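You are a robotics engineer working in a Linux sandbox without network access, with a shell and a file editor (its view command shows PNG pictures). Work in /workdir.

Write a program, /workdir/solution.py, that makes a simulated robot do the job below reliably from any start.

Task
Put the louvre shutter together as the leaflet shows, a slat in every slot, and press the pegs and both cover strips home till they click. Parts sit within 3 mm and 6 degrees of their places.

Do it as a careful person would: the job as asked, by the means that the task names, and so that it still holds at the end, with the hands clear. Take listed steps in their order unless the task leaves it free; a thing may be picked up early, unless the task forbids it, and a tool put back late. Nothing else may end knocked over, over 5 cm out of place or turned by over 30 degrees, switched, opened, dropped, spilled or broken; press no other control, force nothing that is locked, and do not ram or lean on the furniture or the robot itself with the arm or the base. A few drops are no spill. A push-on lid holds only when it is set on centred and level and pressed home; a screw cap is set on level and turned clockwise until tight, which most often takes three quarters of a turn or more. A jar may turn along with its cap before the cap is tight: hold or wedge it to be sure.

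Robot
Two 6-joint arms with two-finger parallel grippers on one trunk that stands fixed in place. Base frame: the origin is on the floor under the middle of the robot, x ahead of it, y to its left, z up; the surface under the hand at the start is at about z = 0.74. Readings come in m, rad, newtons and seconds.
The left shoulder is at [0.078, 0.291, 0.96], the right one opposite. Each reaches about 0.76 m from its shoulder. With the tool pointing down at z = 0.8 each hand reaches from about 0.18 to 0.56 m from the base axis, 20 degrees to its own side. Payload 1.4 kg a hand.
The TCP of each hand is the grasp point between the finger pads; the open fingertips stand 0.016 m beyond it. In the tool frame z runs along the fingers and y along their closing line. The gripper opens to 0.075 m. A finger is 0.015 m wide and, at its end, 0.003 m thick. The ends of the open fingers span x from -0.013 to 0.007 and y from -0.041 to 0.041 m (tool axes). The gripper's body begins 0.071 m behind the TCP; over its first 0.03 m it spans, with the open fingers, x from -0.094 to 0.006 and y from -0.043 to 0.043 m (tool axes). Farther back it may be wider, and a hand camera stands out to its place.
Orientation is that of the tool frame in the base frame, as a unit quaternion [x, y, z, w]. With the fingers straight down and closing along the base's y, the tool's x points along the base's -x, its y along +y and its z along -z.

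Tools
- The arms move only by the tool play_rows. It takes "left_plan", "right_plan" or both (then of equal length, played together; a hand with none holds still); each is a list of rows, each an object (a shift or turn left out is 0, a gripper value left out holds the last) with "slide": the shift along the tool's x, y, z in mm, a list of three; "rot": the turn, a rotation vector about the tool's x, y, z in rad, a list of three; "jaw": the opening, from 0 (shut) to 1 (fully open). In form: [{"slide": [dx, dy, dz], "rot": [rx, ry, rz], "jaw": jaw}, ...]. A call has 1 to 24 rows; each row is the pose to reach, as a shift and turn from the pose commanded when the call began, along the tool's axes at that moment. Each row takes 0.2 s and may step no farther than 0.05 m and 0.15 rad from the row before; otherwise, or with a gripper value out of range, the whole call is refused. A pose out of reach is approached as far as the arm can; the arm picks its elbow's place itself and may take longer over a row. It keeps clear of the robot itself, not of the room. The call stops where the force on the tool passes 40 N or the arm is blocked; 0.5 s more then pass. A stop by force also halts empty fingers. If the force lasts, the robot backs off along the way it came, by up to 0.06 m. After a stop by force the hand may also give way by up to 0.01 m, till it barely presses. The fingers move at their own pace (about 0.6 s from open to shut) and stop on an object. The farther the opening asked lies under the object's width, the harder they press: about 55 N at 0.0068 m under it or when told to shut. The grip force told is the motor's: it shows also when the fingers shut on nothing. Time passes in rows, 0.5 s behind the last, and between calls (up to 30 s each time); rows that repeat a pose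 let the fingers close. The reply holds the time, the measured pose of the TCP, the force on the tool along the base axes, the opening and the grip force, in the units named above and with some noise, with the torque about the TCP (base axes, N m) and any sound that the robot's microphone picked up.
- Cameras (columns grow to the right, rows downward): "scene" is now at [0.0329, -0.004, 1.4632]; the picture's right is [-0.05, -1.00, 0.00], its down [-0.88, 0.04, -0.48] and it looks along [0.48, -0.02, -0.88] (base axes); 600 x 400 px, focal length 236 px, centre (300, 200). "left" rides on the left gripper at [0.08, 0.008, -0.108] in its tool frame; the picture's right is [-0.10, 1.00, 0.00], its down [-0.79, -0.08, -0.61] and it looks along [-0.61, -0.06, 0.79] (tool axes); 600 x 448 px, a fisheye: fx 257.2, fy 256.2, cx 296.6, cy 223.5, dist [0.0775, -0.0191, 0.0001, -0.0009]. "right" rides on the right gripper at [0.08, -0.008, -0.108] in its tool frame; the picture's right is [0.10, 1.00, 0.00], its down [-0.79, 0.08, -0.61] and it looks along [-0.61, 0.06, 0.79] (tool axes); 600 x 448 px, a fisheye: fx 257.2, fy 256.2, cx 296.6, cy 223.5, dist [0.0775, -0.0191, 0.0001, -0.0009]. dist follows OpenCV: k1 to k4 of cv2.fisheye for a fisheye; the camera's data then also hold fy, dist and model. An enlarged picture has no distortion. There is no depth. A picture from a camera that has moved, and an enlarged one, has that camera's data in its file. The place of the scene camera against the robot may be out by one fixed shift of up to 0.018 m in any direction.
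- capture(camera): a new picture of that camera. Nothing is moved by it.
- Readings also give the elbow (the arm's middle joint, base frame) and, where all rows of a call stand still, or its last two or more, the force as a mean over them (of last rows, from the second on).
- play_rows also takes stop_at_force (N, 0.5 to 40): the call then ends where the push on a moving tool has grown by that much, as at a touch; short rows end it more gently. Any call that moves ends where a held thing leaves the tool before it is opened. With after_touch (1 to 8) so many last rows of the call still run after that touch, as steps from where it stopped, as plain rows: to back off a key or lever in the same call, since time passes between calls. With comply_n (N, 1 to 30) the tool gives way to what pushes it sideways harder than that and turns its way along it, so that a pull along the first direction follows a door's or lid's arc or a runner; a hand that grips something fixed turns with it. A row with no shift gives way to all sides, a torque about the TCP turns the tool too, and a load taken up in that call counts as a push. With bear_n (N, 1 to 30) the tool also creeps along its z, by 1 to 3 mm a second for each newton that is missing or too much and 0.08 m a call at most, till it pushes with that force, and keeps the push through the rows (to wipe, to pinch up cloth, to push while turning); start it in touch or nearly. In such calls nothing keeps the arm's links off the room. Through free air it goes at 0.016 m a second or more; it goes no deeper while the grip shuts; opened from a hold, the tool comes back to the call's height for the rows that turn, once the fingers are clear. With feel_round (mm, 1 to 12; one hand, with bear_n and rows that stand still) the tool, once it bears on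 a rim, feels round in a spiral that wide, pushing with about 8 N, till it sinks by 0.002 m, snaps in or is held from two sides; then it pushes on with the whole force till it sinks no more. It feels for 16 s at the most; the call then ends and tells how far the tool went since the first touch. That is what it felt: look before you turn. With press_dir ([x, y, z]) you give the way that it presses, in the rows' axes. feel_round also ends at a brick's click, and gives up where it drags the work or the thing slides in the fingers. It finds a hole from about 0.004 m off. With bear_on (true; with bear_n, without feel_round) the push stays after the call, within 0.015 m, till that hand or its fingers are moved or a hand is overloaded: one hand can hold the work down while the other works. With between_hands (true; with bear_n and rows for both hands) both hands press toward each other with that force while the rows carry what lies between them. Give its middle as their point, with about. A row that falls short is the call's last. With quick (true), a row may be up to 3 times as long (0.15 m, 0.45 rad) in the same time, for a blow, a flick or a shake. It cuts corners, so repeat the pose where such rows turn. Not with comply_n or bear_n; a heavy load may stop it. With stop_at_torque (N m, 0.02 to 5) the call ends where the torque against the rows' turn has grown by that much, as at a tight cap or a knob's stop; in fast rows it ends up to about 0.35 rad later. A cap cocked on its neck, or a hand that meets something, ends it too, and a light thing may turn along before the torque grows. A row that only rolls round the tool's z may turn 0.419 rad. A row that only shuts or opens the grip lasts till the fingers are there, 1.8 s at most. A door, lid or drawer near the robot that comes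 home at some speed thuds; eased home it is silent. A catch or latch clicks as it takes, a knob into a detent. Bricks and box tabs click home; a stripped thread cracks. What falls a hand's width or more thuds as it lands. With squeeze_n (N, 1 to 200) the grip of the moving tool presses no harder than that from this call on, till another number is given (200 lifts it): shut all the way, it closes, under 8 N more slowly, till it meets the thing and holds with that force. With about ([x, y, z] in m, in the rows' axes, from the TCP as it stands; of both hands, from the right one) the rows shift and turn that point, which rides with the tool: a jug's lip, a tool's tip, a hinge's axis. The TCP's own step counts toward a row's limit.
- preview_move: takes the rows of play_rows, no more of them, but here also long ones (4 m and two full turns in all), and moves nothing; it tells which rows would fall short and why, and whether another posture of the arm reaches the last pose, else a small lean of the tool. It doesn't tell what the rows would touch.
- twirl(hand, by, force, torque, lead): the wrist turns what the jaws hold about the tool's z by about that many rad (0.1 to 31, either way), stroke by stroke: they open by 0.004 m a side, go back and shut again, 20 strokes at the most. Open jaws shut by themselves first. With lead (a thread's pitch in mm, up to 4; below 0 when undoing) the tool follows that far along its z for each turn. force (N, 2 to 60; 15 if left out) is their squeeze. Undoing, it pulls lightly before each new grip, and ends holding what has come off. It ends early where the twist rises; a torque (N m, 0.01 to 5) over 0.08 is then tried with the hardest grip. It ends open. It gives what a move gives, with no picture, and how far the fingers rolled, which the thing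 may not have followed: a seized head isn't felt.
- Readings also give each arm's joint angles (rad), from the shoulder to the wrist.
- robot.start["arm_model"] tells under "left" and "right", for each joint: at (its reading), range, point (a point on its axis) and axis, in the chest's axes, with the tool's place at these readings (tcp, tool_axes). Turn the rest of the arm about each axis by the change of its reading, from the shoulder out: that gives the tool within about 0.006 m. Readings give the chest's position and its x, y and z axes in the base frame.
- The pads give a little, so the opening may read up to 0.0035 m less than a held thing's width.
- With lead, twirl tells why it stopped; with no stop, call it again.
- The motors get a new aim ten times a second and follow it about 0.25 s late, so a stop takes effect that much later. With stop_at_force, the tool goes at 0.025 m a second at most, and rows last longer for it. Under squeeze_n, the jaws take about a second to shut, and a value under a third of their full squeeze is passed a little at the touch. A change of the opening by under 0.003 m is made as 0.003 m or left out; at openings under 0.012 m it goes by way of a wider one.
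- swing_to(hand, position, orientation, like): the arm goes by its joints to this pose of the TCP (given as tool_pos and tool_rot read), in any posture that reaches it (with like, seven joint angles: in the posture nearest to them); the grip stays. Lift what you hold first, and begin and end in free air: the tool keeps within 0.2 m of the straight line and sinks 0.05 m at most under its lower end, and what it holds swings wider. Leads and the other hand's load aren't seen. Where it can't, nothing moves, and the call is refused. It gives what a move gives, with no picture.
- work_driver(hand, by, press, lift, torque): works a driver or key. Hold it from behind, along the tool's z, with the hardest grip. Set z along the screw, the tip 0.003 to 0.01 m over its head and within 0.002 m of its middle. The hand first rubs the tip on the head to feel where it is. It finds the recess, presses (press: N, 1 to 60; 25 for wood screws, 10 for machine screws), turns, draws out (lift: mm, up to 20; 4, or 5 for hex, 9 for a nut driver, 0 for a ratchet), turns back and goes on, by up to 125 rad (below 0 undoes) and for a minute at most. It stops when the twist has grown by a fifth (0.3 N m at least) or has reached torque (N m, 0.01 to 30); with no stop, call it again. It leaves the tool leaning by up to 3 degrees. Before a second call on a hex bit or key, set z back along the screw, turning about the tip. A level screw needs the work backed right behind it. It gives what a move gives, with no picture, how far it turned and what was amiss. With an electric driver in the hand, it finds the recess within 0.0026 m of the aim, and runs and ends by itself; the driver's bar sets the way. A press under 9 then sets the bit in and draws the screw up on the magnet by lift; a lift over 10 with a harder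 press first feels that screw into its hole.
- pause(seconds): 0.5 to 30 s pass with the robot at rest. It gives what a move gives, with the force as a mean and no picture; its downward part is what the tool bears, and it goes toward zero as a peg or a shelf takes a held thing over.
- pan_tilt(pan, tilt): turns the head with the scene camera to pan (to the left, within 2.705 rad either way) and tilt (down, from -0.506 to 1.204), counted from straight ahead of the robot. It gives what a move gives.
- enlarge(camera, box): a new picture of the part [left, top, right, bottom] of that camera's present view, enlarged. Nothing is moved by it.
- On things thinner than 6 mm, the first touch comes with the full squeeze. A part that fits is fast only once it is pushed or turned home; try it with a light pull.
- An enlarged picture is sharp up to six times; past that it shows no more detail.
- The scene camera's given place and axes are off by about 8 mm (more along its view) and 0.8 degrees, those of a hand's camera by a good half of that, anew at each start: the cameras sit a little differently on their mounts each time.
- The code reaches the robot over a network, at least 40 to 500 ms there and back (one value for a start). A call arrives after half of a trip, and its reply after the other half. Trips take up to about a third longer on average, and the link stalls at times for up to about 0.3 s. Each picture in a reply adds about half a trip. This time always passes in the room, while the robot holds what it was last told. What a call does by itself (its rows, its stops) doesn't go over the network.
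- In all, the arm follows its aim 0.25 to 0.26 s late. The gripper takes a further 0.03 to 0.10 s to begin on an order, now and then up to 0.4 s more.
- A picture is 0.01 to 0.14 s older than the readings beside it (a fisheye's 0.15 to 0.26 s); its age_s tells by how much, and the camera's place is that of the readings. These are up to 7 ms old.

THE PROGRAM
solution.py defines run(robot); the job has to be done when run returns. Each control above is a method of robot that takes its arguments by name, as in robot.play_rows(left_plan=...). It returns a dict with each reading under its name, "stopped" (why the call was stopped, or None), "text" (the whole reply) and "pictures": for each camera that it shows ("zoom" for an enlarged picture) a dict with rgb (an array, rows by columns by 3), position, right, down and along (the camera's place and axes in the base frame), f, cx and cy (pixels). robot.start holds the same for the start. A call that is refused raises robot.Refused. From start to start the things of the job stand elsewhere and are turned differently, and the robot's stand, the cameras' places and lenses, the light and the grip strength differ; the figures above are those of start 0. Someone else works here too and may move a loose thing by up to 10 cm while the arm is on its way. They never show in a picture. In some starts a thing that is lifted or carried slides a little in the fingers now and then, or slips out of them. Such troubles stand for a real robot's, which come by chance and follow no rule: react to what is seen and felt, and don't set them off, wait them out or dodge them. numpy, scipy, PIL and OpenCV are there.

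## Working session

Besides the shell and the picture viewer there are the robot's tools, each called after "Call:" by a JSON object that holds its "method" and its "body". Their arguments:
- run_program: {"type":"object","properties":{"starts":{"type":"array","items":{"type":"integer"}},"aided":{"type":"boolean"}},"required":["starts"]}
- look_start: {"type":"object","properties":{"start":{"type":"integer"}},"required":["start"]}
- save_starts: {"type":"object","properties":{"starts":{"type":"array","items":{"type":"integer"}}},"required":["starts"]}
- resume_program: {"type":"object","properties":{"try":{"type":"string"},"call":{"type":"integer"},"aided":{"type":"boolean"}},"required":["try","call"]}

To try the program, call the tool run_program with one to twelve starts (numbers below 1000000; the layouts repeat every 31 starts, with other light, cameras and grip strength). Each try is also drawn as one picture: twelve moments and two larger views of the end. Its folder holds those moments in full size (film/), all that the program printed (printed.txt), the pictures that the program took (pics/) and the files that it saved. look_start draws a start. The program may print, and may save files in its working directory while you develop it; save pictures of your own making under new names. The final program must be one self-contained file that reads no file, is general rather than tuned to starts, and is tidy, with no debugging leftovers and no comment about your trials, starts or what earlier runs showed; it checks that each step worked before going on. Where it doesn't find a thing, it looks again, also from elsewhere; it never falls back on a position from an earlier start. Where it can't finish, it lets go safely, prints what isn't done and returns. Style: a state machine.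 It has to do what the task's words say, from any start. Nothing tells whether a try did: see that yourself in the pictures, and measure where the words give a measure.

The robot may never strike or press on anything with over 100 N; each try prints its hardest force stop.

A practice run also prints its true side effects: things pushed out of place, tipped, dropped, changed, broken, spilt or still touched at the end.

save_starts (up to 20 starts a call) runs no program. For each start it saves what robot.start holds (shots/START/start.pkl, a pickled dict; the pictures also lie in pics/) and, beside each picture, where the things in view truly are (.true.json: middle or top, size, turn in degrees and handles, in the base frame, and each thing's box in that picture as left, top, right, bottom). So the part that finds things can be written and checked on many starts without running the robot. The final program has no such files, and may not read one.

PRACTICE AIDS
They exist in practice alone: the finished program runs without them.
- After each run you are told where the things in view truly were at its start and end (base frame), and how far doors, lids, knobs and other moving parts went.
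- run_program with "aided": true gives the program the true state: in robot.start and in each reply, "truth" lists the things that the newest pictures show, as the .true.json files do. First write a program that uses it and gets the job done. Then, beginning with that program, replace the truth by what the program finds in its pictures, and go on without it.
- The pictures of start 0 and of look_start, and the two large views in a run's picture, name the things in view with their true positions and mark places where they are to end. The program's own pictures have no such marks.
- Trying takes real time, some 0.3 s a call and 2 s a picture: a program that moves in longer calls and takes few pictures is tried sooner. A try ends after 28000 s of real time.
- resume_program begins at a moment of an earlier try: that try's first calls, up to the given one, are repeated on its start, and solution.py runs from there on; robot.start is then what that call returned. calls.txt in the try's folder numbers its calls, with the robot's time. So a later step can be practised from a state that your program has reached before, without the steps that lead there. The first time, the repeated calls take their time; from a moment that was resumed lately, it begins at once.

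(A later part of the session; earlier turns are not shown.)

```bash
cd /workdir; sed -n 205,249p src/b_parts.py; cat src/d_search.py src/e_hand.py
```

```text
                if (box_distance(apply(row[0], body[:, :3]), np.eye(4), shape.half) > body[:, 3]).all()]
        self.taken, self.held, self.opening, self.roll, self.cost = map(np.array, zip(*rows))
        self.turns = np.array(turns)

    def pick(self, costs):
        """The cheapest grasp by costs (turns, grasps)."""
        t, k = np.unravel_index(costs.argmin(), costs.shape)
        return Grasp(self.turns[t], self.turns[t] @ self.taken[k], self.held[k], self.opening[k], self.roll[k])


def tip_grasp(x, z, pitch, roll=0.0):
    """The tool pose whose lowest fingertip corner lies at (x, z) on a part."""
    corner = 0.5 * MM + 3 * MM * np.clip(-2 * pitch, -1, 1)
    return (shift(x, 0, z + 4 * MM * abs(np.sin(pitch))) @ turn(x=roll) @ DOWN @ turn(y=pitch)
            @ shift(-corner, 0, -FINGERTIP))


def bar_grasps(shape, places, symmetric):
    rows = []
    for x, pitch, roll, flip in itertools.product(np.array(places) * MM, (0, -0.25, 0.25, -0.5, -0.7),
                                                  (0, -0.2, 0.2, -0.38, 0.38), (0,) if symmetric else (0, np.pi)):
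        lean = turn(z=flip) @ shift(z=(8 + 19 * abs(roll)) * MM) @ DOWN @ turn(y=pitch)
        rows.append((shift(x) @ turn(x=roll) @ lean, shift(x) @ lean, (48 + 20 * abs(roll)) * MM, roll,
                     70 * x * x + 1.5 * pitch * pitch + 4 * abs(roll)))
    return Grasps(shape, rows, [np.eye(4), HALF_TURN][:1 + symmetric])


def slat_grasps(shape):
    rows = [(tip_grasp(0, 5 * MM, pitch, roll), tip_grasp(0, 5 * MM, pitch), 20 * MM, roll,
             2 * abs(pitch) + 3 * abs(roll)) for pitch in (0, -0.2, 0.2, -0.4) for roll in (0, -0.1, 0.1)]
    return Grasps(shape, rows, [np.eye(4), HALF_TURN])


def peg_grasps(shape):
    tools = {pitch: tip_grasp(0, 12.5 * MM, pitch) for pitch in (0, -0.2, -0.35, -0.5, -0.62)}
    rows = [(T, T, 20 * MM, 0, 3 * pitch * pitch) for pitch, T in tools.items()]
    return Grasps(shape, rows, [turn(z=yaw) for yaw in np.arange(18) * np.pi / 9])


def strip_grasps(shape):
    """A strip is best held where one of its ends lies just below the camera."""
    costs = {-60: 0, -45: 0.1, -80: 0.5, -30: 0.6, 0: 2.5, 30: 3, 60: 3.5}
    rows = [(tip_grasp(x * MM, -2.5 * MM, pitch),) * 2 + (38 * MM, 0, cost + 2 * pitch * pitch)
            for x, cost in costs.items() for pitch in (0, -0.2, 0.2, -0.35, -0.5, -0.62)]
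    return Grasps(shape, rows, [np.eye(4), HALF_TURN])


# ---------------------------------------------------------------- finding things on the bench

CELL = 2 * MM
GRID_ORIGIN, GRID_SIZE = np.array([0.1, -0.7]), (420, 650)
GRID = GRID_ORIGIN + CELL * np.dstack(np.meshgrid(*map(np.arange, GRID_SIZE)))


def top_view(views, z):
    """The pictures laid on the level plane at height z; columns run along x and rows along y."""
    points = np.dstack([GRID, np.full(GRID.shape[:2], z)])
    image, best = np.zeros(points.shape, np.float32), np.zeros(GRID.shape[:2])
    for view in views:
        pixels = view.project(points)
        merit = np.minimum(pixels, view.size - 1 - pixels).min(-1) * view.focal[0] ** 2
        image[merit > best] = sample(view.rgb, pixels)[merit > best]
        best = np.maximum(best, merit)
    return image / np.float32(views[0].level)


def cells(points):
    """Rows and columns of the grid under points."""
    index = np.clip(np.nan_to_num((points[..., :2] - GRID_ORIGIN) / CELL + 0.5), 0, np.array(GRID_SIZE) - 1).astype(int)
    return index[..., 1], index[..., 0]


def outline(points):
    """The convex outline of points, as a polygon on the grid."""
    return cv2.convexHull(np.int32(np.round((points[:, :2] - GRID_ORIGIN) / CELL)))


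def disc(radius):
    size = 2 * round(radius / CELL) + 1
    return cv2.getStructuringElement(cv2.MORPH_ELLIPSE, (size, size))


def woodiness(image):
    """Above 0 for wood, below 0 for the green that covers most of a top view's middle."""
    tint = (image[..., 0] - image[..., 1]) / (image[..., 0] + image[..., 1] + 20)
    middle = (np.abs(GRID - (0.5, -0.12)) < (0.13, 0.25)).all(-1)
    return tint - np.percentile(tint[middle], 30) - 0.055


def find_bars(image, colour, length, width, count, row=(0,)):
    """The best places (merit, x, y, yaw) in a top view for a wooden rectangle, or for a row of them side by side."""
    side = int(np.hypot(*GRID_SIZE))
    value, wood = image @ np.float32(colour), np.clip(woodiness(image) * 30, -1, 1)
    layers = np.dstack([cv2.Sobel(value, -1, 1, 0) / 80, cv2.Sobel(value, -1, 0, 1) / 80, wood])
    long, wide = round(length / CELL), max(1, round(width / CELL))
    found = []
    for yaw in np.linspace(0, np.pi, round(0.6 * long) + 10, endpoint=False):
        back = np.c_[rot((0, 0, yaw))[:2, :2], np.zeros(2)]
        back[:, 2] = np.array(GRID_SIZE) / 2 - back[:, :2] @ (side / 2, side / 2)
        turned = cv2.warpAffine(cv2.transform(layers, rot((0, 0, -yaw))), back, (side, side),
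                                flags=cv2.INTER_LINEAR | cv2.WARP_INVERSE_MAP)
        along, across, wood = cv2.split(np.clip(turned, -1, 1))
        along, across = cv2.blur(along, (1, wide)), cv2.blur(across, (long, 1))
        merit = 3 * cv2.blur(wood, (long, wide)) - 3
        for sign in (1, -1):
            merit += np.roll(cv2.dilate(sign * across, np.ones((3, 1))), sign * wide // 2, 0)
            merit += 0.7 * np.roll(cv2.dilate(sign * along, np.ones((1, 5))), sign * long // 2, 1)
        merit = cv2.GaussianBlur(sum(np.roll(merit, -round(y / CELL), 0) for y in row) / len(row) / 3.4, (0, 0), 0.8)
        for v, u in np.argwhere((merit > 0.4) & (merit >= cv2.dilate(merit, np.ones((9, 9))))):
            found.append((merit[v, u], *(GRID_ORIGIN + CELL * (back @ (u, v, 1))), yaw))
    found, best = np.array(sorted(found, reverse=True)).reshape(-1, 4), []
    while len(found) and len(best) < count:
        best.append(found[0])
        local = (found[:, 1:3] - found[0, 1:3]) @ rot((0, 0, found[0, 3]))[:2, :2]
        found = found[(np.abs(local[:, 0]) > length / 2) | (np.abs(local[:, 1]) > max(0.8 * width, 18 * MM))]
    return best


class Bench:
    """A map of the bench without the kit: its free top, and what stands on it or beside it."""
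    WALL_GAP = 25 * MM

    def __init__(self, views, known):
        image = cv2.GaussianBlur(top_view(views, TABLE), (0, 0), 0.8)
        green = np.uint8((woodiness(image) < 0) & (image[..., 1] > 1.15 * image[..., 2]))
        green = cv2.morphologyEx(cv2.morphologyEx(green, cv2.MORPH_CLOSE, disc(4 * MM)), cv2.MORPH_OPEN, disc(4 * MM))
        x, y = GRID[..., 0], GRID[..., 1]
        rows = np.abs(y[:, 0] + 0.05) < 0.3
        self.front = np.percentile(np.where(green, x, 9).min(1)[rows], 30)
        columns = (x[0] > self.front + 0.02) & (x[0] < 0.9)
        self.left_edge = np.percentile(np.where(green, y, -9).max(0)[columns], 75)
        eye, hidden = views[0].camera.world()[:3, 3], np.zeros_like(green)
        for points in known:
            cv2.fillConvexPoly(hidden, outline(eye + (points - eye) * ((TABLE - eye[2]) / (points - eye)[:, 2:])), 1)
        on_top = (x > self.front) & (y < self.left_edge)
        other = np.uint8(on_top & ((green | cv2.dilate(hidden, disc(6 * MM))) == 0))
        other = cv2.morphologyEx(other, cv2.MORPH_OPEN, disc(6 * MM))
        tall = cv2.dilate(cv2.morphologyEx(other, cv2.MORPH_OPEN, disc(0.05)), disc(0.03)) & other
        tall = (tall > 0) & (x > 0.55) | (y > self.left_edge + self.WALL_GAP)
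        self.to_low, self.to_tall, self.room = (CELL * cv2.distanceTransform(np.uint8(~taken), cv2.DIST_L2, 5)
                                                for taken in (other > 0, tall, (other > 0) | ~on_top))


# ---------------------------------------------------------------- the hands

def tool_down(yaw, position, pitch=0.0):
    """Fingers down, the camera toward the robot at yaw 0; a pitch above 0 lifts the camera."""
    return flat(*position, yaw) @ DOWN @ turn(y=pitch)


class Hand:
    """An arm with its gripper and camera; it takes true poses and works against its joints' friction."""
    FINGERS, PALM, LINKS = {s: finger_shape(s) for s in (-1, 1)}, palm_shape(), link_shapes()
    FRICTION = np.array([4.9, 7.5, 2.6, 3.5, 4.0, 3.1]) * MM
    FLEX = np.array([0.216, 0.054, 0.012, 0.025, 0.127, 0.07])
    BACKLASH = np.array([2.1, 0, 0, 0, 0, 0]) * MM
    MOST_YIELD, ARMS_APART = 0.18, 38 * MM

    def __init__(self, cell, name):
        self.cell, self.name, self.side = cell, name, SIDE[name]
        start = cell.robot.start
        self.aim = self.motors = self.motors_of(start)
        self.arm = ArmModel(cell.belief, self.side, self.aim)
        self.mount = inv(forward(self.side, self.aim)) @ camera_pose(start['pictures'][name])
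        self.camera = Body(cell.belief, self.mount, np.array([5, 5, 5, 8, 8, 8]) * MM, self.arm)
        self.view = View(start['pictures'][name], self.camera)
        self.lag, self.drag, self.backlash = np.zeros((3, 6))
        self.calibrated = self.adrift = False
        self.held = self.way_out = None
        self.rest = inverse(self.side, tool_down(0, (0.19, 0.3 * self.side, 1.0), -0.15))
        self.rest[0] = 0.0 if name == 'left' else -1.0
        self.read(start)

    def motors_of(self, reply):
        """The joint readings, refined by the finer reading of the tool's place."""
        q = np.delete(reply[self.name + '_joint angles'], 2)
        links = chain(self.side, q)
        J = joint_twists(self.side, links, links[-1][:3, 3])[:3]
        return q + J.T @ np.linalg.solve(J @ J.T + 0.01 * np.eye(3), reply[self.name + '_tool_pos'] - links[-1][:3, 3])

    def sense(self, motors):
        """The links stay behind their motors by backlash, and by flex under the motors' torque."""
        self.backlash = np.clip(self.backlash + 0.8 * (motors - self.motors), -self.BACKLASH, self.BACKLASH)
        self.motors = motors
        self.arm.read(motors - self.FLEX * (self.aim - motors) - self.backlash)

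    def read(self, reply):
        self.sense(self.motors_of(reply))
        self.width, self.force = reply[self.name + '_grip_width'], np.array(reply[self.name + '_force'])

    def tool(self):
        return self.arm.world()

    def span(self):
        """How thick the held part is between the pads."""
        return 2 * self.held.shape.half[np.abs(self.held.T[1, :3]).argmax()]

    def holds(self):
        return -3.5 * MM < self.width - self.span() < 2 * MM

    def doubt_grip(self, sigma):
        """Allows for the held part having moved between the pads."""
        self.held.doubt(sigma, squared(inv(self.held.T) @ shift(z=8 * MM)))

    def solids(self):
        """Shapes and poses of everything on this arm that can hide something."""
        T, pad = self.tool(), (self.span() if self.held else self.width) / 2
        return ([(shape, T @ shift(y=s * pad)) for s, shape in self.FINGERS.items()]
                + [(self.PALM, T)] + [(shape, self.arm.links[i]) for i, shape in self.LINKS.items()])

    def spheres(self, T, q, opening):
        """Centres (N, spheres, 3) and radii of spheres round the hand and the arm, for N poses."""
        local = SPHERES[:, :3] + np.multiply.outer(np.broadcast_to(opening, len(T)), np.outer(SPHERES[:, 4], EY) / 2)
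        hand = local @ T[:, :3, :3].transpose(0, 2, 1) + T[:, None, :3, 3]
        q = q + self.arm.bias(self.arm.load)
        out = np.stack([np.cos(q[:, 0]), -self.side * np.sin(q[:, 0]), 0 * q[:, 0]], -1)
        upper, fore = (out * np.sin(a)[:, None] + EZ * np.cos(a)[:, None]
                       for a in (q[:, 1], q[:, 1] + q[:, 2] - FOREARM_BEND))
        elbow = arm_base(self.side) + 0.02 * out + UPPER_ARM * upper
        arm = np.stack([elbow - 0.09 * upper] + [elbow + FOREARM * fore * k / 3 for k in range(4)], 1)
        return np.concatenate([hand, apply(self.arm.seat(), arm)], 1), np.r_[SPHERES[:, 3], [0.062] * 5]

    def bulk(self, T=None):
        """Centres and radii of spheres that the other arm has to keep out of, now or at another pose."""
        T = self.tool() if T is None else T
        centres, radii = self.spheres(T[None], self.arm.rough_joints(T[None]), self.width)
        load = apply(T @ self.held.T, self.held.shape.hull()) if self.held else np.zeros((0, 3))
        return np.vstack([centres[0], load]), np.r_[radii + self.ARMS_APART, [15 * MM] * len(load)]

    def would_see(self, T, points):
        """The share of some points that the camera has in view, above the gripper, at tool poses (..., 4, 4)."""
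        cameras = T @ self.mount
        pixels = self.view.lens((points - cameras[..., None, :3, 3]) @ cameras[..., :3, :3])
        return (self.view.shows(pixels, 30) & (pixels[..., 1] < 0.68 * self.view.size[1])).mean(-1)

    def play(self, aims, jaw=None, step=35 * MM, hold=1, **options):
        """Runs the motors' aim through joint angles; tells whether it got through unstopped."""
        path = []
        for a, b in zip([self.aim] + list(aims), aims):
            for count in itertools.count(1):
                part = [a + (b - a) * i / count for i in range(count + 1)]
                poses = [forward(self.side, q) for q in part]
                moves = np.array([twist(A, B) for A, B in zip(poses, poses[1:])])
                if norm(moves[:, :3]).max() <= step and norm(moves[:, 3:]).max() <= min(0.14, 8 * step):
                    break
            path += part[1:]
        jaw_row = 2 * len(path) // 3
        path += path[-1:] * hold
        for first in range(0, len(path), 24):
            part, origin = path[first:first + 24], forward(self.side, self.aim)
            moves = [twist(origin, forward(self.side, q)) for q in part]
            rows = [{'slide': (d[:3] / MM).tolist(), 'rot': d[3:].tolist()} for d in moves]
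            if jaw is not None and first <= jaw_row < first + 24:
                rows[jaw_row - first]['jaw'] = float(np.clip(jaw / OPENING, 0, 1))
            reply = self.cell.call('play_rows', **{self.name + '_plan': rows}, **options)
            ended = bool(reply['stopped']) or 'out of reach' in reply['text']
            self.aim = self.aim_shown(reply) if ended else part[-1]
            self.adrift |= ended
            for hand in self.cell.hands:
                hand.read(reply)
            if ended:
                return False
        return True

    def aim_shown(self, reply):
        """Where the motors aim after a call that ended early, by their readings and the force they bear."""
        motors, force = self.motors_of(reply), np.array(reply[self.name + '_force'])
        return motors + self.lag + (self.give(-force) if norm(force) > 4 else self.give(self.weight() * EZ))

    def weight(self):
        return self.held.weight if self.held else 0.0

    def give(self, force):
        """How far the soft joints yield to a force on the tool."""
        return force @ joint_twists(self.side, self.arm.links, self.tool()[:3, 3])[:3] / STIFFNESS * (1 + self.FLEX)

    def drive(self, goals, force=0 * EZ, **how):
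        """Goes through joint readings, aiming ahead for friction and load, and beyond for a push."""
        if self.adrift and norm(self.force) < 4:
            self.aim = self.arm.q + self.lag + self.give(self.weight() * EZ) + self.FRICTION * self.drag
            self.adrift = False
        give, aims = self.give(force + self.weight() * EZ), []
        give *= self.MOST_YIELD / max(np.abs(give).max(), self.MOST_YIELD)
        for goal, last in zip(goals, [self.arm.q] + goals):
            self.drag = np.clip(self.drag + (goal - last) / 0.001, -1, 1)
            aims.append(goal + self.lag + give + self.FRICTION * self.drag)
        return self.play(aims, **how)

    def go(self, goals, learn=0.85, **how):
        """Goes through joint readings in the open, and learns how far the joints stay behind there."""
        if not self.drive(goals, **how):
            raise Setback(f'the {self.name} hand was stopped on its way')
        behind = (goals[-1] - self.arm.q) * (np.abs(self.drag) > 0.9)
        self.lag = np.clip(self.lag + learn * behind, -0.05, 0.05)
        self.adrift |= learn > 0 and np.abs(behind).max() > 0.06

    def straight(self, poses, pace):
        """Joint readings along straight lines through some poses."""
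        goals = []
        for A, B in zip([self.tool()] + list(poses), poses):
            d = twist(A, B)
            count = int(np.ceil(max(norm(d[:3]) / pace, norm(d[3:]) / 0.1, 1)))
            goals += [self.arm.joints_for(between(A, B, (i + 1) / count)) for i in range(count)]
        return goals

    def line(self, *poses, pace=10 * MM, learn=0.5, **how):
        self.go(self.straight(poses, pace), learn, step=pace + 6 * MM, **how)

    def push(self, T, force):
        """Aims so far beyond a pose that the soft joints push with that force when held there."""
        return self.drive([self.arm.joints_for(T)], force, step=8 * MM)

    def relax(self):
        """Takes the push off."""
        self.drag = np.zeros(6)
        self.drive([self.arm.q], step=15 * MM)

    def grip(self, opening):
        return self.play([self.aim], jaw=opening, hold=2)
```

```bash
cd /workdir; cat src/f_cell.py src/g_survey.py
```

```text
# ---------------------------------------------------------------- the robot and what it sees

PALE = {'stile', 'rail', 'slat', 'strip'}


class Part(Body):
    """A part of the kit or a stand; `seat` is its place in the shutter once it has been put there."""

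    def __init__(self, belief, name, shape, grasps=None):
        super().__init__(belief, np.eye(4), np.zeros(6), None, shape, name)
        self.grasps, self.found, self.seat, self.origin = grasps, False, None, None
        self.weight, self.bulky = 8 * shape.half.prod() * 5000, shape.half.min() > 10 * MM

    def known(self):
        return self.found and (not isinstance(self.parent, Part) or self.parent.known())

    def place(self, parent, T, sigma):
        """Sets its pose in the room, and lets it ride on a parent from now on."""
        self.put(parent, T if parent is None else inv(parent.world()) @ T, sigma)

    def shoved(self, sigma):
        """Allows for its having moved along and about the room's axes."""
        self.doubt(sigma, pose(self.world()[:3, :3].T))


class Seat:
    """A place in the shutter: a pose on a host stile, the way in, and how far the part goes along it."""

    def __init__(self, name, host, local, way, depth, mouths=()):
        self.name, self.host, self.local, self.way, self.depth = name, host, local, np.array(way), depth * MM
        self.mouths, self.part, self.turn = np.array(mouths), None, np.eye(4)
        self.done, self.snaps, self.presses = False, 0, 0

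    def fill(self, part):
        self.part, part.seat = part, self

    def vacate(self):
        self.part.seat = self.part = None
        self.done, self.snaps, self.presses = False, 0, 0

    def direction(self):
        return self.host.world()[:3, :3] @ self.way

    def outside(self, distance):
        """The shift, in the seat's own axes, of a part that still has that far to go."""
        return shift(*-distance * self.way @ self.local[:3, :3])


class Kit:
    """The parts, the stands that they come in, and the seats in the order of the leaflet.

    `drawn` tells how far the slat rack has been drawn toward the robot.
    """
    IN_HOLDER, IN_RACK, ON_TRESTLE = np.array([(0.4, 0.4, 0.3, 15, 15, 0), (1.5, 0.5, 0.2, 20, 2, 8),
                                               (1.5, 1.5, 1, 2, 2, 10)]) * MM

    def __init__(self, belief):
        def parts(count, name, shape, grasps, *details):
            grasps = grasps(shape, *details)
            return [Part(belief, name, shape, grasps) for _ in range(count)]

        places = (0, -30, 30, -60, 60, -90, 90, -120, 120)
        self.stiles = [parts(1, 'stile', stile_shape(side), bar_grasps, places, False)[0] for side in (1, -1)]
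        self.rails = parts(2, 'rail', rail_shape(), bar_grasps, (0, -20, 20, -40, 40), True)
        self.pegs = parts(4, 'peg', peg_shape(), peg_grasps)
        self.slats = parts(9, 'slat', slat_shape(), slat_grasps)
        self.strips = parts(2, 'strip', strip_shape(), strip_grasps)
        self.holder = parts(1, 'peg holder', stand_shape((68, 20, 11), solid=True), bar_grasps, (0,), False)[0]
        self.rack = Part(belief, 'slat rack', stand_shape((52, 160, 12)))
        self.trestle = Part(belief, 'strip rack', stand_shape((56, 46, 8)))
        self.stock(self.holder, self.pegs, (32, 0, 0), 14.5, self.IN_HOLDER)
        self.stock(self.rack, self.slats, (0, 33, 0), 16, self.IN_RACK)
        self.stock(self.trestle, self.strips, (0, 57, 0), 13, self.ON_TRESTLE)
        self.bars, self.drawn = self.stiles + self.rails, 0.0
        self.pieces = self.bars + self.pegs + self.slats + self.strips
        self.parts = self.pieces + [self.holder, self.rack, self.trestle]
        first, second = self.stiles
        across, slant = turn(z=np.pi / 2), turn(y=SLOT_SLANT)
        self.seats = [Seat('stile', first, np.eye(4), -EZ, 0)]
        ends = (RAIL_X, -RAIL_X)
        self.seats += [Seat('rail', first, shift(x, -STILE_Y) @ across, EY, 26, [(x, 0, 0)]) for x in ends]
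        self.seats += [Seat('stile', first, shift(y=-2 * STILE_Y), EY, 26, [(x, -2 * STILE_Y, 0) for x in ends])]
        self.seats += [Seat('peg', stile, shift(x, side * (PEG_Y - STILE_Y), 8 * MM), -EZ, 28.5)
                       for x in ends for stile, side in ((first, 1), (second, -1))]
        self.seats += [Seat('slat', first, shift(x, -STILE_Y, 16 * MM) @ slant @ shift(z=-19.33 * MM) @ across,
                            -slant[:3, 2], 38) for x in SLOT_X]
        self.seats += [Seat('strip', stile, shift(0, side * (PIN_Y - STILE_Y), 21 * MM), -EZ, 10)
                       for stile, side in ((first, 1), (second, -1))]
        self.frame_seats, self.slat_seats = self.seats[:4], self.seats[8:17]

    @staticmethod
    def stock(stand, parts, pitch, height, sigma):
        """Sets parts in a row on their stand; pitch and height are in mm."""
        for k, part in enumerate(parts):
            place = np.array(pitch) * (k - (len(parts) - 1) / 2) + height * EZ
            part.put(stand, shift(*place * MM), sigma)
            part.found, part.origin = True, (stand, part.T)

    def carried_by(self, parent):
        return [part for part in self.parts if part.parent is parent]

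    def lose(self, part):
        """Notes that a part has to be searched for; the frame's bars are only ever lost together."""
        if part.seat and part not in self.bars:
            part.seat.vacate()
        if not part.seat:
            part.place(None, part.world(), on_plane(4 * MM, 0.03))
            part.found = False

    def planned(self, seat):
        """A seat's pose on the first stile, in a true frame."""
        return seat.local if seat.host is self.stiles[0] else self.seats[3].local @ seat.local

    def seat_pose(self, seat, square=True):
        """Where a part belongs, given the frame as it truly lies; the second stile may follow askew rails."""
        first, second = self.stiles
        T = seat.host.world() @ seat.local
        if seat is self.frame_seats[3] and not square:
            tips = [apply(inv(T) @ rail.world(), [(s * 86 * MM, 0, 0) for s in (-1, 1)]) for rail in self.rails]
            return T @ shift(np.mean([ends[ends[:, 1].argmin(), 0] for ends in tips]))
        if seat in self.slat_seats:
            other = second.world() @ shift(y=2 * STILE_Y) @ seat.local
            skew = (inv(first.world()) @ second.world())[0, 3] / (2 * STILE_Y)
            return pose(rot((0, 0, skew)) @ T[:3, :3], (T + other)[:3, 3] / 2)
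        return T

    def to_go(self, seat, part):
        """How far the hindmost end of a part still has to go into a seat."""
        span = {'stile': RAIL_X, 'slat': 60 * MM, 'strip': PIN_X}.get(part.name, 0)
        ends = apply(part.world(), [(s * span, 0, 0) for s in (-1, 1)])
        return ((self.seat_pose(seat)[:3, 3] - ends) @ seat.direction()).max()

    def skew(self, seat, part):
        """How far a bar in a seat is turned on the bench from where it belongs."""
        return abs(twist(self.seat_pose(seat) @ seat.turn, part.world())[5])

    def suiting(self, seat):
        if seat.name == 'stile':
            return [self.stiles[seat is not self.seats[0]]]
        return [part for part in self.parts if part.name == seat.name]

    def layout(self, *without):
        return {part: part.world() for part in self.parts if part.known() and part not in without}


class Cell:
    """The link to the robot, with the belief about its arms, its cameras and the parts."""

    def __init__(self, robot):
        self.robot, self.belief, self.snaps = robot, Belief(), 0
        self.left, self.right = self.hands = [Hand(self, name) for name in SIDE]
        self.kit = Kit(self.belief)
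        self.head = self.overview = None

    def other(self, hand):
        return self.left if hand is self.right else self.right

    def call(self, control, **arguments):
        reply = getattr(self.robot, control)(**arguments)
        self.snaps += len(re.findall('snap|click', str(reply.get('heard'))))
        return reply

    def picture(self, camera, box=None):
        if box is None:
            return self.robot.capture(camera=camera)['pictures'][camera]
        return self.robot.enlarge(camera=camera, box=[int(v) for v in box])['pictures']['zoom']

    def hand_view(self, hand, points=None):
        """The whole picture of a hand's camera, or one enlarged round some points."""
        box = None
        if points is not None:
            pixels = hand.view.project(points)
            span = np.clip(np.ptp(pixels, axis=0).max(), 120, 320)
            low = np.clip((pixels.min(0) + pixels.max(0) - span) / 2, 0, hand.view.size - span)
            box = np.r_[low, low + span]
        picture = self.picture(hand.name, box)
        q = inverse(hand.side, camera_pose(picture) @ inv(hand.mount))
        if np.abs(q - hand.motors).max() < 0.02:
            hand.sense(q)
        return View(picture, hand.camera)

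    def scene_view(self, points=None):
        """The whole scene picture, or one enlarged round some points."""
        if points is None:
            picture = self.picture('scene')
            if self.head is None:
                mount = Body(self.belief, flat(*picture['position'], 0), np.array([0, 0, 12, 14, 14, 0]) * MM)
                self.head = Body(self.belief, inv(mount.T) @ camera_pose(picture), np.zeros(6), mount)
            self.overview = View(picture, self.head)
            return self.overview
        pixels, size = self.overview.project(points), self.overview.size
        span = size * np.clip((np.ptp(pixels, axis=0) / size).max(), 1 / 6, 1)
        low = np.clip((pixels.min(0) + pixels.max(0) - span) / 2, 0, size - span)
        return View(self.picture('scene', np.r_[low, low + span]), self.head)

    def fit(self, view, body):
        """Fits a body to a picture, leaving out edges that are hidden or lie before wood of the same shade."""
        others = [(part.shape, T, -0.3 * MM, {'slat'} != {body.name, part.name} <= PALE)
                  for part, T in self.kit.layout(body).items()]
        for hand in self.hands:
            margin = 6 * MM if view.camera is not hand.camera else 0.2 * MM if body is hand.held else 0.7 * MM
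            others += [(shape, T, margin, False) for shape, T in hand.solids()]
        return Fit(view, body, others).solve()

    def see(self, view, body, least=None):
        """Looks for a body near where it is believed to be; tells whether it is there, or None if it is hidden."""
        fit, least = self.fit(view, body), least or (0.45 if body.name == 'slat' else 0.55)
        SEEN.append(f'{body.name}:{fit.score:.2f}/{fit.count}/{norm(fit.offset[:3]) * 1e3:.1f}')  #dbg
        if fit.score >= least:
            fit.accept()
        return fit.score >= least or (None if fit.count < 30 else False)

    def find_fingers(self, hand):
        """Finds how the hand's camera sits, from the outline of the open fingers."""
        jaws = Body(self.belief, np.eye(4), np.zeros(6), hand.arm, open_jaws_shape())
        fit = Fit(self.hand_view(hand, apply(hand.tool(), 1.15 * jaws.shape.edges[:, 0])), jaws, []).solve()
        if fit.score > 0.4:
            fit.accept()
        return fit.score > 0.4


# ---------------------------------------------------------------- the survey with the scene camera

BAR_Z = TABLE + 16 * MM
ROUGH = on_plane(4 * MM, 0.03)


class Survey:
    """Confirms the parts that are known and searches the bench for the others."""

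    def __init__(self, cell):
        self.cell, self.kit = cell, cell.kit
        overview = cell.scene_view()
        self.tiles = [cell.scene_view([(x, y, BAR_Z) for x in (0.2, 0.86) for y in span])
                      for span in ((-0.1, 0.52), (-0.64, -0.02))]
        self.views = self.tiles + [overview]
        self.confirm()
        self.find_stiles()
        self.find_rails()
        self.find_holder()
        self.find_row(self.kit.rack, (0, 1, 0))
        self.find_row(self.kit.trestle, LIGHT_ON_DARK)
        self.bench = Bench(self.views, [apply(T, block(part.shape.half)) for part, T in self.kit.layout().items()])

    def view_of(self, part):
        points = apply(part.world(), block(part.shape.half))
        return max(self.tiles, key=lambda view: view.shows(view.project(points)).mean())

    def close_view(self, part):
        return self.cell.scene_view(apply(part.world(), block(part.shape.half + 15 * MM)))

    def see(self, part, least=0.5):
        """Looks for a part, or for a stand by the parts in it."""
        if part.shape.pieces:
            return self.cell.see(self.view_of(part), part, least)
        parts = self.kit.carried_by(part)
        if parts and np.mean([self.cell.fit(self.view_of(p), p).score for p in parts[::3] + parts[-1:]]) < least - 0.05:
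            return False
        for p in parts:
            self.cell.see(self.view_of(p), p, least - 0.1)
        return True

    def confirm(self):
        for part in self.kit.carried_by(None):
            if part.found:
                part.shoved(on_plane(2 * MM, 0.01))
                part.found = self.see(part)

    def rectangles(self, z, colour, half, count, **more):
        """Poses of likely tops of things at height z that are not part of a bar that is known."""
        known = [(T, part.shape.half) for part, T in self.kit.layout().items() if part in self.kit.bars]
        found = find_bars(top_view(self.views, z), colour, 2 * half[0], 2 * half[1], count, **more)
        return [flat(x, y, z, yaw) for _, x, y, yaw in found
                if all(box_distance(np.array([x, y, BAR_Z]), *box) > 0 for box in known)]

    def best_of(self, part, poses, least):
        """Puts a part at the pose that fits the picture best."""
        fits = []
        for T in poses:
            part.place(None, T, ROUGH)
            fits.append((self.cell.fit(self.view_of(part), part).score, T))
            if fits[-1][0] > 0.85:
                break
        score, T = max(fits, key=lambda fit: fit[0], default=(0, part.world()))
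        part.place(None, T, ROUGH)
        part.found = score > least and self.see(part, least)
        return part.found

    def end_notch(self, view, T, side):
        """How much more the top is marked at the last slot's notch than at the other end."""
        patch = np.array([(x, -side * y, 16) for x in np.linspace(-3, 3, 5) for y in (12, 14, 16)]) * MM
        marks = []
        for x in (SLOT_X[-1], -SLOT_X[-1]):
            notch, face = (sample(view.rgb[..., 1], view.project(apply(T, patch + (x, side * y, 0)))[None])
                           for y in (0, 20 * MM))
            marks.append(np.abs(notch / np.median(face) - 1).mean())
        return marks[0] - marks[1]

    def find_stiles(self):
        """The two stiles are mirror images; they differ in the end at which the last slot comes out."""
        missing = [stile for stile in self.kit.stiles if not stile.found]
        for T in self.rectangles(BAR_Z + 16 * MM, LIGHT_ON_DARK, missing[0].shape.half, 5) if missing else ():
            probe, side = missing[0], 1 if missing[0] is self.kit.stiles[0] else -1
            fits = []
            for flip in (np.eye(4), HALF_TURN):
                probe.place(None, T @ shift(z=-16 * MM) @ flip, ROUGH)
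                fits.append((self.cell.fit(self.view_of(probe), probe).score, probe.world()))
            if self.best_of(probe, [max(fits, key=lambda fit: fit[0])[1]], 0.55):
                view = self.close_view(probe)
                self.cell.see(view, probe)
                if self.end_notch(view, probe.world(), side) < 0:
                    probe.found = False
                    if len(missing) == 1 or not self.best_of(missing[1], [probe.world() @ HALF_TURN], 0.55):
                        continue
                missing = [stile for stile in missing if not stile.found]
            if not missing:
                break

    def find_rails(self):
        missing = [rail for rail in self.kit.rails if not rail.found]
        poses = self.rectangles(BAR_Z + 16 * MM, LIGHT_ON_DARK, (0.06, 0.018), 14) if missing else []
        for rail in missing:
            if self.best_of(rail, [T @ shift(z=-16 * MM) for T in poses], 0.6):
                poses = [T for T in poses if norm((T - rail.world())[:2, 3]) > 30 * MM]

    def find_holder(self):
        """The holder is told from other blocks by the pegs that stand in it."""
        holder, pegs = self.kit.holder, self.kit.carried_by(self.kit.holder)
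        if holder.found:
            return
        poses = self.rectangles(TABLE + 22 * MM, holder.shape.colour, holder.shape.half, 12)
        for T, flip in itertools.product(poses, (np.eye(4), HALF_TURN)[:1 + (0 < len(pegs) < 4)]):
            holder.place(None, T @ shift(z=-11 * MM) @ flip, ROUGH)
            holder.found = True
            if self.cell.fit(self.view_of(holder), holder).score > 0.45:
                view = self.close_view(holder)
                if self.cell.see(view, holder) and self.standing(view, pegs):
                    return
            holder.found = False

    def standing(self, view, pegs):
        return not pegs or np.mean([self.cell.fit(view, peg).score for peg in pegs]) > 0.4

    def find_row(self, stand, colour):
        """Finds a rack by the parts that lie side by side in it."""
        parts = self.kit.carried_by(stand)
        if stand.found or not parts:
            return
        offsets, half = np.array([part.T[1, 3] for part in parts]), parts[0].shape.half
        top = parts[0].T[2, 3] + half[2]
        for side in (1, -1):
            for T in self.rectangles(TABLE + stand.shape.half[2] + top, colour, half, 3, row=side * offsets):
                stand.place(None, T @ shift(z=-top) @ turn(z=np.pi * (side < 0)), on_plane(2.5 * MM, 0.015))
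                stand.found = True
                stand.found = self.see(stand)
                if stand.found:
                    return
```

```bash
cd /workdir; cat src/h_plan.py
```

```text
# ---------------------------------------------------------------- planning

TRUNK = [(shift(0.03, 0, 0.818), np.array([0.14, 0.38, 0.048]))] + [
    (shift(0.06, 0.3 * side, 0.9), np.array([0.065, 0.065, 0.05])) for side in (-1, 1)]
LOW_THINGS = TABLE + 50 * MM
FRAME_BOX = shift(y=-STILE_Y - 15 * MM), np.array([160, 118, 16]) * MM
UNFINISHED = 100
SHUT, ALL_ROUND = 0.0, np.arange(16) * np.pi / 8


def lattice(xs, ys, yaws):
    return np.array([flat(x, y, BAR_Z, yaw) for x, y, yaw in itertools.product(xs, ys, yaws)])


def spread(poses, points):
    """Points (P, 3) placed by many poses (N, 4, 4)."""
    return points @ poses[:, :3, :3].transpose(0, 2, 1) + poses[:, None, :3, 3]


def raised(q, rise, fold=0.0):
    """Joint angles with the upper arm swung back, the elbow folded, and the tool's lean kept."""
    higher = q + rise * np.array([0, -1, fold, 1 - fold, 0, 0])
    return np.clip(higher, np.minimum(q, JOINT_MIN + 0.08), np.maximum(q, JOINT_MAX - 0.08))


# A hand takes a part with a grasp, and uses a skill to bring it to a target pose, which may be that of a seat.
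Move = collections.namedtuple('Move', 'cost skill hand part grasp target seat', defaults=[None])


def dearer(move, cost):
    return move._replace(cost=move.cost + cost)


def cheapest(moves):
    return min((move for move in moves if move and np.isfinite(move.cost)), key=lambda move: move.cost, default=None)


class Planner:
    """Rates poses by the room that the joints and the hand have there, and chooses moves by that.

    A layout maps parts to their poses.
    """

    def __init__(self, cell, bench):
        self.cell, self.kit, self.bench = cell, cell.kit, bench
        self.buffers = lattice(np.arange(bench.front + 0.02, 0.62, 0.025), np.arange(-0.5, 0.2, 0.025),
                               np.arange(24) * np.pi / 12)

    def gaps(self, points, layout, avoid=None):
        """How far points are from everything on and round the bench, and from some spheres."""
        at, z = cells(points), points[..., 2]
        gap = np.minimum(np.hypot(self.bench.to_low[at], np.maximum(z - LOW_THINGS, 0)), self.bench.to_tall[at])
        gap = np.minimum(gap, z - TABLE)
        for T, half in TRUNK + [(T, part.shape.half) for part, T in layout.items()]:
            gap = np.minimum(gap, box_distance(points, T, half))
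        if avoid is not None:
            gap = np.minimum(gap, (norm(points[..., None, :] - avoid[0]) - avoid[1]).min(-1))
        return gap

    def clearance(self, hand, T, q, opening, layout, touched=(), avoid=None):
        """The least gap round an arm at N poses; its fingers may be at the touched parts."""
        centres, radii = hand.spheres(T, q, opening)
        gap = self.gaps(centres, {part: U for part, U in layout.items() if part not in touched}, avoid) - radii
        body = radii > 2 * MM
        for part in set(touched) & set(layout):
            gap[:, body] = np.minimum(gap[:, body], box_distance(centres[:, body], layout[part], part.shape.half)
                                      - radii[body] + 4 * MM)
        return gap.min(-1)

    def route(self, hand, goal):
        """The lowest way through joint angles to a goal that keeps clear of everything."""
        start, layout, part = hand.arm.q, self.kit.layout(hand.held), hand.held
        avoid, best = self.cell.other(hand).bulk(), []
        for rise, fold in ((0, 0), (0.15, 0), (0.3, 0.3), (0.5, 0.6), (0.7, 1.2)):
            stops = [raised(start, rise, fold), raised(goal, rise, fold), goal][0 if rise else 2:]
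            q = np.vstack([np.linspace(a, b, 12) for a, b in zip([start] + stops, stops)])
            T = np.array([hand.arm.pose_at(angles) for angles in q])
            gap = self.clearance(hand, T, q, hand.width, layout, avoid=avoid)
            if part:
                gap = np.minimum(gap, self.gaps(spread(T @ part.T, part.shape.hull()), layout, avoid).min(-1))
            ends = np.minimum(norm(T[:, :3, 3] - T[0, :3, 3]) / 5 + min(gap[0], 0),
                              norm(T[:, :3, 3] - T[-1, :3, 3]) / 5 + min(gap[-1], 0))
            best.append(((gap - np.minimum(ends, 22 * MM)).min(), stops))
            if best[-1][0] >= 0:
                break
        print('route', np.round([b[0] for b in best], 3)) if best[-1][0] < 0 else None  #dbg
        return max(best, key=lambda route: route[0])[1]

    def rate(self, hand, T, away, least, layout=None, opening=SHUT, **more):
        """The cost of tool poses (..., 4, 4), each with a second pose that the tool also has to reach."""
        q = hand.arm.rough_joints(T)
        room = np.minimum(leeway(q), leeway(hand.arm.rough_joints(away)) + 0.03)
        cost = np.where(room > least, 0.15 / np.maximum(room, least), np.inf)
        fine = np.isfinite(cost)
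        if layout is not None and fine.any():
            gap = self.clearance(hand, T[fine], q[fine], np.broadcast_to(opening, fine.shape)[fine], layout, **more)
            cost[fine] += np.where(gap > 0, 3 * MM / (np.abs(gap) + 2 * MM), np.inf)
        return cost

    def taking(self, hand, part, T, layout=None):
        """Costs (..., turns, grasps) of taking a part at poses (..., 4, 4)."""
        grasps = part.grasps
        tools = T[..., None, None, :, :] @ grasps.turns[:, None] @ grasps.taken
        return grasps.cost + self.rate(hand, tools, shift(z=30 * MM) @ tools, 0.1, layout, grasps.opening,
                                       touched=[part])

    def placing(self, hand, part, T, seat=None, layout=None, held=None):
        """Costs (..., turns, grasps) of bringing a part to poses (..., 4, 4) on the bench or in a seat."""
        grasps, free = part.grasps, seat is None or not seat.depth
        held = grasps.held if held is None else held
        tools = T[..., None, None, :, :] @ grasps.turns[:, None] @ held
        away = shift(z=30 * MM) @ T if free else T @ seat.outside(seat.depth + 10 * MM)
        away = away[..., None, None, :, :] @ grasps.turns[:, None] @ held
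        touched = [] if part.bulky else [p for p in layout or () if p.seat]
        cost = self.rate(hand, tools, away, 0.11 if free else 0.13, layout, 2 * part.shape.half[1] + 12 * MM,
                         touched=touched)
        if seat in self.kit.frame_seats[1:3]:
            ready = seat.local @ seat.outside(seat.depth) @ grasps.turns[:, None] @ held
            cost += 1.5 * (1 - hand.would_see(ready, seat.mouths))
        return cost

    def transfer(self, part, layout, target, seat=None):
        """The best move of a part to a pose, if there is one."""
        rest, moves = {p: T for p, T in layout.items() if p is not part}, []
        if part in self.kit.bars and self.crowding(part, target, seat, rest):
            return None
        for hand in self.cell.hands:
            first = self.taking(hand, part, layout[part], layout)
            if np.isinf(first).all():
                continue
            last = self.placing(hand, part, target, seat, rest)
            costs = first + last.min(0)
            grasp, end = part.grasps.pick(costs), part.grasps.turns[last[:, costs.min(0).argmin()].argmin()]
            move = Move(costs.min(), 'insert' if seat and seat.depth else 'lay', hand, part, grasp, target @ end, seat)
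            if seat in self.kit.frame_seats[1:] and np.isfinite(move.cost):
                bulks = [hand.bulk(target @ seat.outside(out) @ end @ grasp.held) for out in (0, seat.depth)]
                move = dearer(move, min(self.bracing(self.cell.other(hand), seat, rest, bulks)[0], 4) - 1)
            moves.append(move)
        return cheapest(moves)

    def going_on(self, hand, layout, site, seat):
        """The move that brings a held part to a seat just as it is held, if there is one."""
        part, target = hand.held, site @ self.kit.planned(seat)
        costs = self.placing(hand, part, target, seat, layout, inv(part.T)[None])[:, 0]
        return cheapest([Move(costs.min(), 'insert', hand, part, None, target @ part.grasps.turns[costs.argmin()], seat)])

    def fingering(self, hand, T, spots, costs, layout, avoid=None, watched=None, yaws=ALL_ROUND):
        """The cost and the pose of shut fingers on the best of some spots (N, 4, 4) of a part at pose T."""
        leans = np.array([0, -0.25, -0.5, -0.65, 0.2])
        local = spots[:, None, None] @ [[turn(z=yaw) @ tip_grasp(0, 0, pitch) for pitch in leans] for yaw in yaws]
        cost = self.rate(hand, T @ local, shift(z=30 * MM) @ T @ local, 0.11, layout,
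                         touched=[part for part in layout if part.seat], avoid=avoid)
        cost += costs[:, None, None] + 3 * leans ** 2
        if watched is not None:
            cost += 0.6 * (1 - hand.would_see(local, watched))
        return cost.min(), local.reshape(-1, 4, 4)[cost.argmin()]

    def bracing(self, hand, seat, layout, bulks):
        """Where a hand can hold the first stile down while the other, with those bulks, fills a seat."""
        xs = np.array([-115, -85, -55, -25, 0, 25, 55, 85, 115]) * MM
        toward = np.sign(seat.local[0, 3])
        xs = xs[xs * toward > -60 * MM]
        avoid = np.vstack([bulk[0] for bulk in bulks]), np.concatenate([bulk[1] for bulk in bulks])
        return self.fingering(hand, layout[seat.host], np.array([shift(x, 5 * MM, 16 * MM) for x in xs]),
                              (6 if toward else 12) * np.abs(xs - 0.05 * toward), layout, avoid, seat.mouths)

    def crowding(self, part, target, seat, layout):
        """The loose bars that lie where a bar is to go, or in its way there."""
        poses = [target, target @ seat.outside(seat.depth + 8 * MM)] if seat else [target]
        points = spread(np.array(poses), part.shape.rim())
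        return [p for p in self.kit.bars if p in layout and not p.seat
                and box_distance(points, layout[p], p.shape.half).min() < 8 * MM]

    def floor_room(self, points, layout):
        """How far flat things, given as points (N, P, 3), are from all else and from the bench's edge."""
        gap = self.bench.room[cells(points)].min(-1)
        for part, T in layout.items():
            near = gap > 0
            gap[near] = np.minimum(gap[near], box_distance(points[near], T, part.shape.half).min(-1))
        return gap

    def set_aside(self, part, layout, site, far):
        """The best move of a bar to a free spot from which it can later be brought to its seat."""
        seat = next(seat for seat in self.kit.frame_seats if part in self.kit.suiting(seat) and not seat.part)
        rest = {p: T for p, T in layout.items() if p is not part}
        points = spread(self.buffers, part.shape.rim())
        room = np.min([self.floor_room(points, rest), self.lane_room(points, far),
                       box_distance(points, site @ FRAME_BOX[0], FRAME_BOX[1]).min(-1)], 0)
        spots, room = self.buffers[room > 14 * MM], room[room > 14 * MM]
        if seat is self.kit.frame_seats[-1] and all(rail.seat for rail in self.kit.rails):
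            on_rails = [site @ shift(0, y * MM, 32 * MM) for y in (-55, -80, -105)]
            spots, room = np.concatenate([spots, on_rails]), np.r_[room, [14 * MM] * 3]
        there = onward = np.inf
        for hand in self.cell.hands:
            first = self.taking(hand, part, layout[part], layout).min(0)
            last = self.placing(hand, part, site @ seat.local, seat).min(0)
            there = np.minimum(there, self.spot_costs(hand, part, spots, part.grasps.held, first))
            onward = np.minimum(onward, self.spot_costs(hand, part, spots, part.grasps.taken, last + part.grasps.cost))
        cost, moves = there + np.minimum(onward, 12) + 0.015 / room, []
        for k in np.argsort(cost)[:8]:
            move = self.transfer(part, layout, spots[k]) if np.isfinite(cost[k]) else None
            moves.append(move and dearer(move, min(onward[k], 12) + 0.015 / room[k]))
        return cheapest(moves)

    def spot_costs(self, hand, part, spots, tools, costs):
        """For many spots, the cost of the best of the few cheapest grasps, by reach alone."""
        few = np.argsort(costs + np.abs(part.grasps.roll))[:60]
        poses = spots[:, None, None] @ part.grasps.turns[:, None] @ tools[few]
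        return (self.rate(hand, poses, shift(z=30 * MM) @ poses, 0.13) + costs[few]).min((1, 2))

    def delivery(self, layout, site, seat):
        target = site @ self.kit.planned(seat)
        return cheapest([self.transfer(part, layout, target, seat) for part in self.kit.suiting(seat)
                         if part in layout and not part.seat])

    def is_far(self, bar, T):
        """Whether no hand can take a bar without rolling it far over."""
        easy = np.abs(bar.grasps.roll) < 0.3
        return min((self.taking(hand, bar, T) - bar.grasps.cost)[:, easy].min() for hand in self.cell.hands) > 1.35

    def far_bars(self, layout):
        """The loose bars that are far, with their poses turned so that y points away from the robot."""
        return {bar: layout[bar] @ turn(z=np.pi * (layout[bar][0, 1] < 0)) for bar in self.kit.bars
                if bar in layout and not bar.seat and self.is_far(bar, layout[bar])}

    def lane_room(self, points, far):
        """How far flat things, given as points (N, P, 3), are from the lanes along which far bars are drawn in."""
        return np.min([np.ones(len(points))] + [
            box_distance(points, T @ shift(y=-0.06), bar.shape.half + (0, 0.06, 0)).min(-1) for bar, T in far.items()], 0)

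    def raking(self, bar, T, layout, slant):
        """The move in which the back of a finger draws a far bar toward the robot, as far as there is room."""
        stops = np.array([T @ shift(slant * way, -way) for way in np.arange(12) * 10 * MM])
        room = self.floor_room(spread(stops, bar.shape.rim()), {p: U for p, U in layout.items() if p is not bar})
        room[0], near = 1, next((k for k, U in enumerate(stops) if not self.is_far(bar, U)), len(stops))
        stops = stops[np.minimum.accumulate(room) > 16 * MM][:near + 4]
        ways = np.array(list(itertools.product((0.55, 0.7, 0.85, 1.0, 1.1), (0, -0.2, 0.2), (0, np.pi))))
        local = np.array([shift(0, 18 * MM, 16 * MM) @ turn(x=roll) @ shift(y=4 * MM) @ turn(z=flip) @ DOWN
                          @ turn(y=pitch) for roll, pitch, flip in ways])
        moves = []
        for hand in self.cell.hands:
            costs = 2 * ways[:, 0] + 3 * ways[:, 1] ** 2 + np.maximum.accumulate([
                self.rate(hand, U @ local, shift(z=30 * MM) @ U @ local, 0.1, {**layout, bar: U}, touched=[bar])
                for U in stops])
            for k in range(3, len(stops)):
                grasp = Grasp(None, inv(layout[bar]) @ T @ local[costs[k].argmin()], None, SHUT, 0)
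                moves.append(Move(costs[k].min() + 0.4 * (near + 3 - k) + abs(slant), 'rake', hand, bar, grasp,
                                  stops[k] @ inv(T) @ layout[bar]))
        return cheapest(moves)

    def step_forward(self, layout, site, seat):
        """Far bars are drawn in as soon as may be, as the frame could come to lie in their way."""
        rakes = [self.raking(bar, T, layout, slant) for bar, T in self.far_bars(layout).items()
                 for slant in (0, -0.25, 0.25)]
        return cheapest(rakes) or self.delivery(layout, site, seat)

    def bar_move(self, layout, site, seat):
        """The move that fills a seat of the frame, or else one that clears the way or brings a bar nearer."""
        move = self.step_forward(layout, site, seat)
        if move and (move.cost < 6 or not move.seat):
            return move
        loose, far = [part for part in self.kit.bars if part in layout and not part.seat], self.far_bars(layout)
        wanted = [part for part in loose if part in self.kit.suiting(seat)]
        crowd = self.crowding(self.kit.suiting(seat)[0], site @ seat.local, seat, layout)
        rims = {part: apply(layout[part], part.shape.rim()) for part in loose if part not in wanted + list(far)}
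        in_lanes = [part for part, rim in rims.items() if self.lane_room(rim[None], far) < 10 * MM]
        inside = [part for part, rim in rims.items()
                  if box_distance(rim, site @ FRAME_BOX[0], FRAME_BOX[1]).min() < 10 * MM]
        groups = [wanted] if move else [[p for p in crowd if [p] != wanted], wanted, in_lanes or inside, loose]
        for group, progress in zip(groups, (not move, False, True, False)):
            options = []
            for option in filter(None, (self.set_aside(part, layout, site, far) for part in group)):
                after = self.step_forward({**layout, option.part: option.target}, site, seat)
                if (after and (not move or option.cost + 1 < move.cost)) or progress:
                    options.append(option)
            if options:
                return cheapest(options)
        return move

    def drawing(self, layout, slats):
        """Slides the rack nearer if the last of its slats is out of reach, and back once that is needless."""
        T = layout[self.kit.rack]
        way = -T[:3, 1] * np.sign(T[0, 1])

        def reach(distance):
            return min(self.taking(hand, slats[-1], shift(*distance * way) @ layout[slats[-1]]).min()
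                       for hand in self.cell.hands)

        if reach(0) > 1.65:
            distance = next((d for d in np.arange(25, 200, 10) * MM if reach(d - 10 * MM) < 1.1), 0)
        else:
            distance = -self.kit.drawn * (self.kit.drawn > 25 * MM and reach(-self.kit.drawn) < 1.3)
        moves = []
        for hand, slat in itertools.product(self.cell.hands, slats if distance else ()):
            target = shift(*distance * way) @ layout[slat]
            costs = self.taking(hand, slat, layout[slat], layout) + self.taking(hand, slat, target)
            moves.append(Move(costs.min(), 'draw', hand, slat, slat.grasps.pick(costs), target))
        return cheapest(moves)

    def slat_move(self, layout, site, seat):
        """The slats are taken from the rack's far end, so that the near ones are left to slide it by."""
        slats = sorted(self.kit.carried_by(self.kit.rack), key=lambda slat: layout[slat][0, 3])
        moves = (self.transfer(slat, layout, site @ seat.local, seat) for slat in reversed(slats))
        return slats and self.drawing(layout, slats) or next(filter(None, moves), None)

    def next_move(self, layout, site, seat):
        choose = {'stile': self.bar_move, 'rail': self.bar_move, 'slat': self.slat_move}.get(seat.name, self.delivery)
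        return choose(layout, site, seat)

    def rehearse(self, layout, site):
        """The cost of building the shutter at a site."""
        layout, cost = dict(layout), 0.0
        seats = [seat for seat in self.kit.seats if seat not in self.kit.slat_seats[1:-1]]
        for _ in range(len(seats) + 8):
            choose = self.bar_move if seats and seats[0] in self.kit.frame_seats else self.delivery
            move = seats and choose(layout, site, seats[0])
            if not move:
                break
            layout[move.part], cost = move.target, cost + move.cost + 0.5
            if move.seat:
                seats.pop(0).fill(move.part)
        for seat in self.kit.seats:
            if seat.part:
                seat.vacate()
        return cost + (UNFINISHED + 5 * len(seats) if seats else 0)

    def site_costs(self, sites, layout):
        """By reach alone, the cost of the outermost seats of each kind at many sites."""
        total = np.zeros(len(sites))
        for number in (16, 8, 18, 17, 4, 5, 6, 7, 0, 1, 2, 3):
            seat, fine = self.kit.seats[number], np.isfinite(total)
            part, cost = self.kit.suiting(seat)[0], np.full(fine.sum(), np.inf)
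            for hand in self.cell.hands:
                first = part.grasps.cost
                if part not in self.kit.bars:
                    first = np.min([self.taking(hand, p, layout[p]).min(0) for p in self.kit.suiting(seat)], 0)
                few = np.isfinite(first) & ((part.grasps.roll == 0) | (part not in self.kit.bars))
                if few.any():
                    last = self.placing(hand, part, sites[fine] @ self.kit.planned(seat), seat,
                                        held=part.grasps.held[few])
                    cost = np.minimum(cost, (last + first[few]).min((1, 2)))
            total[fine] += cost
        return total

    def best_site(self, layout, step):
        """The cost and the pose of the first stile at which the whole shutter is easiest to build."""
        sites = lattice(np.arange(self.bench.front + 0.09, 0.6, step), np.arange(-0.3, 0.2, step),
                        np.arange(0, 2 * np.pi, 11 * step)) @ shift(y=STILE_Y)
        area = np.array([(x, y, 0) for x in np.linspace(-155, 155, 12) for y in np.linspace(-200, 18, 9)]) * MM
        room = self.floor_room(spread(sites, area), {p: T for p, T in layout.items() if p not in self.kit.bars})
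        sites, room = sites[room > 10 * MM], room[room > 10 * MM]
        cost, tried = self.site_costs(sites, layout) + 0.03 / room, [(np.inf, None)]
        while np.isfinite(cost).any() and (len(tried) < 6 or (len(tried) < 10 and min(tried)[0] > UNFINISHED)):
            k = cost.argmin()
            tried.append((cost[k] + self.rehearse(layout, sites[k]), k))
            print('site', np.round((sites[k] @ shift(y=-STILE_Y))[:2, 3], 3), round(np.degrees(yaw_of(sites[k]))), round(room[k], 3), round(cost[k], 1), round(tried[-1][0], 1))  #dbg
            cost[norm((sites - sites[k]).reshape(-1, 16) * np.tile((0.1, 0.1, 0, 1), 4)) < 3 * step] = np.inf
        return min(tried)[0], sites[min(tried)[1]]

    def choose_site(self):
        """The site, and on a crowded bench the move that makes room for it by shifting the peg holder a little."""
        layout, holder = self.kit.layout(), self.kit.holder
        plans = [(*self.best_site(layout, 16 * MM), None)]
        stock = [holder] + self.kit.carried_by(holder)
        rest = {p: T for p, T in layout.items() if p not in stock}
        for way in np.array([(0, 0), (0, -35), (-25, -25), (-35, 0)])[:1 if holder.origin else None] * MM:
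            moved = {p: shift(*way) @ layout[p] for p in stock}
            move = self.transfer(holder, {**rest, holder: layout[holder]}, moved[holder]) if way.any() else None
            free = move and self.floor_room(apply(moved[holder], holder.shape.rim())[None], rest) > 8 * MM
            if min(plan[0] for plan in plans) > 0.7 * UNFINISHED and (free or not way.any()):
                cost, site = self.best_site({**rest, **moved}, 10 * MM)
                plans.append((cost + 8 * way.any(), site, move))
        cost, site, move = min(plans, key=lambda plan: plan[0])
        print('SITE', [round(plan[0]) for plan in plans])  #dbg
        if np.isinf(cost):
            raise Setback('there is no room for the shutter')
        return site, move
```

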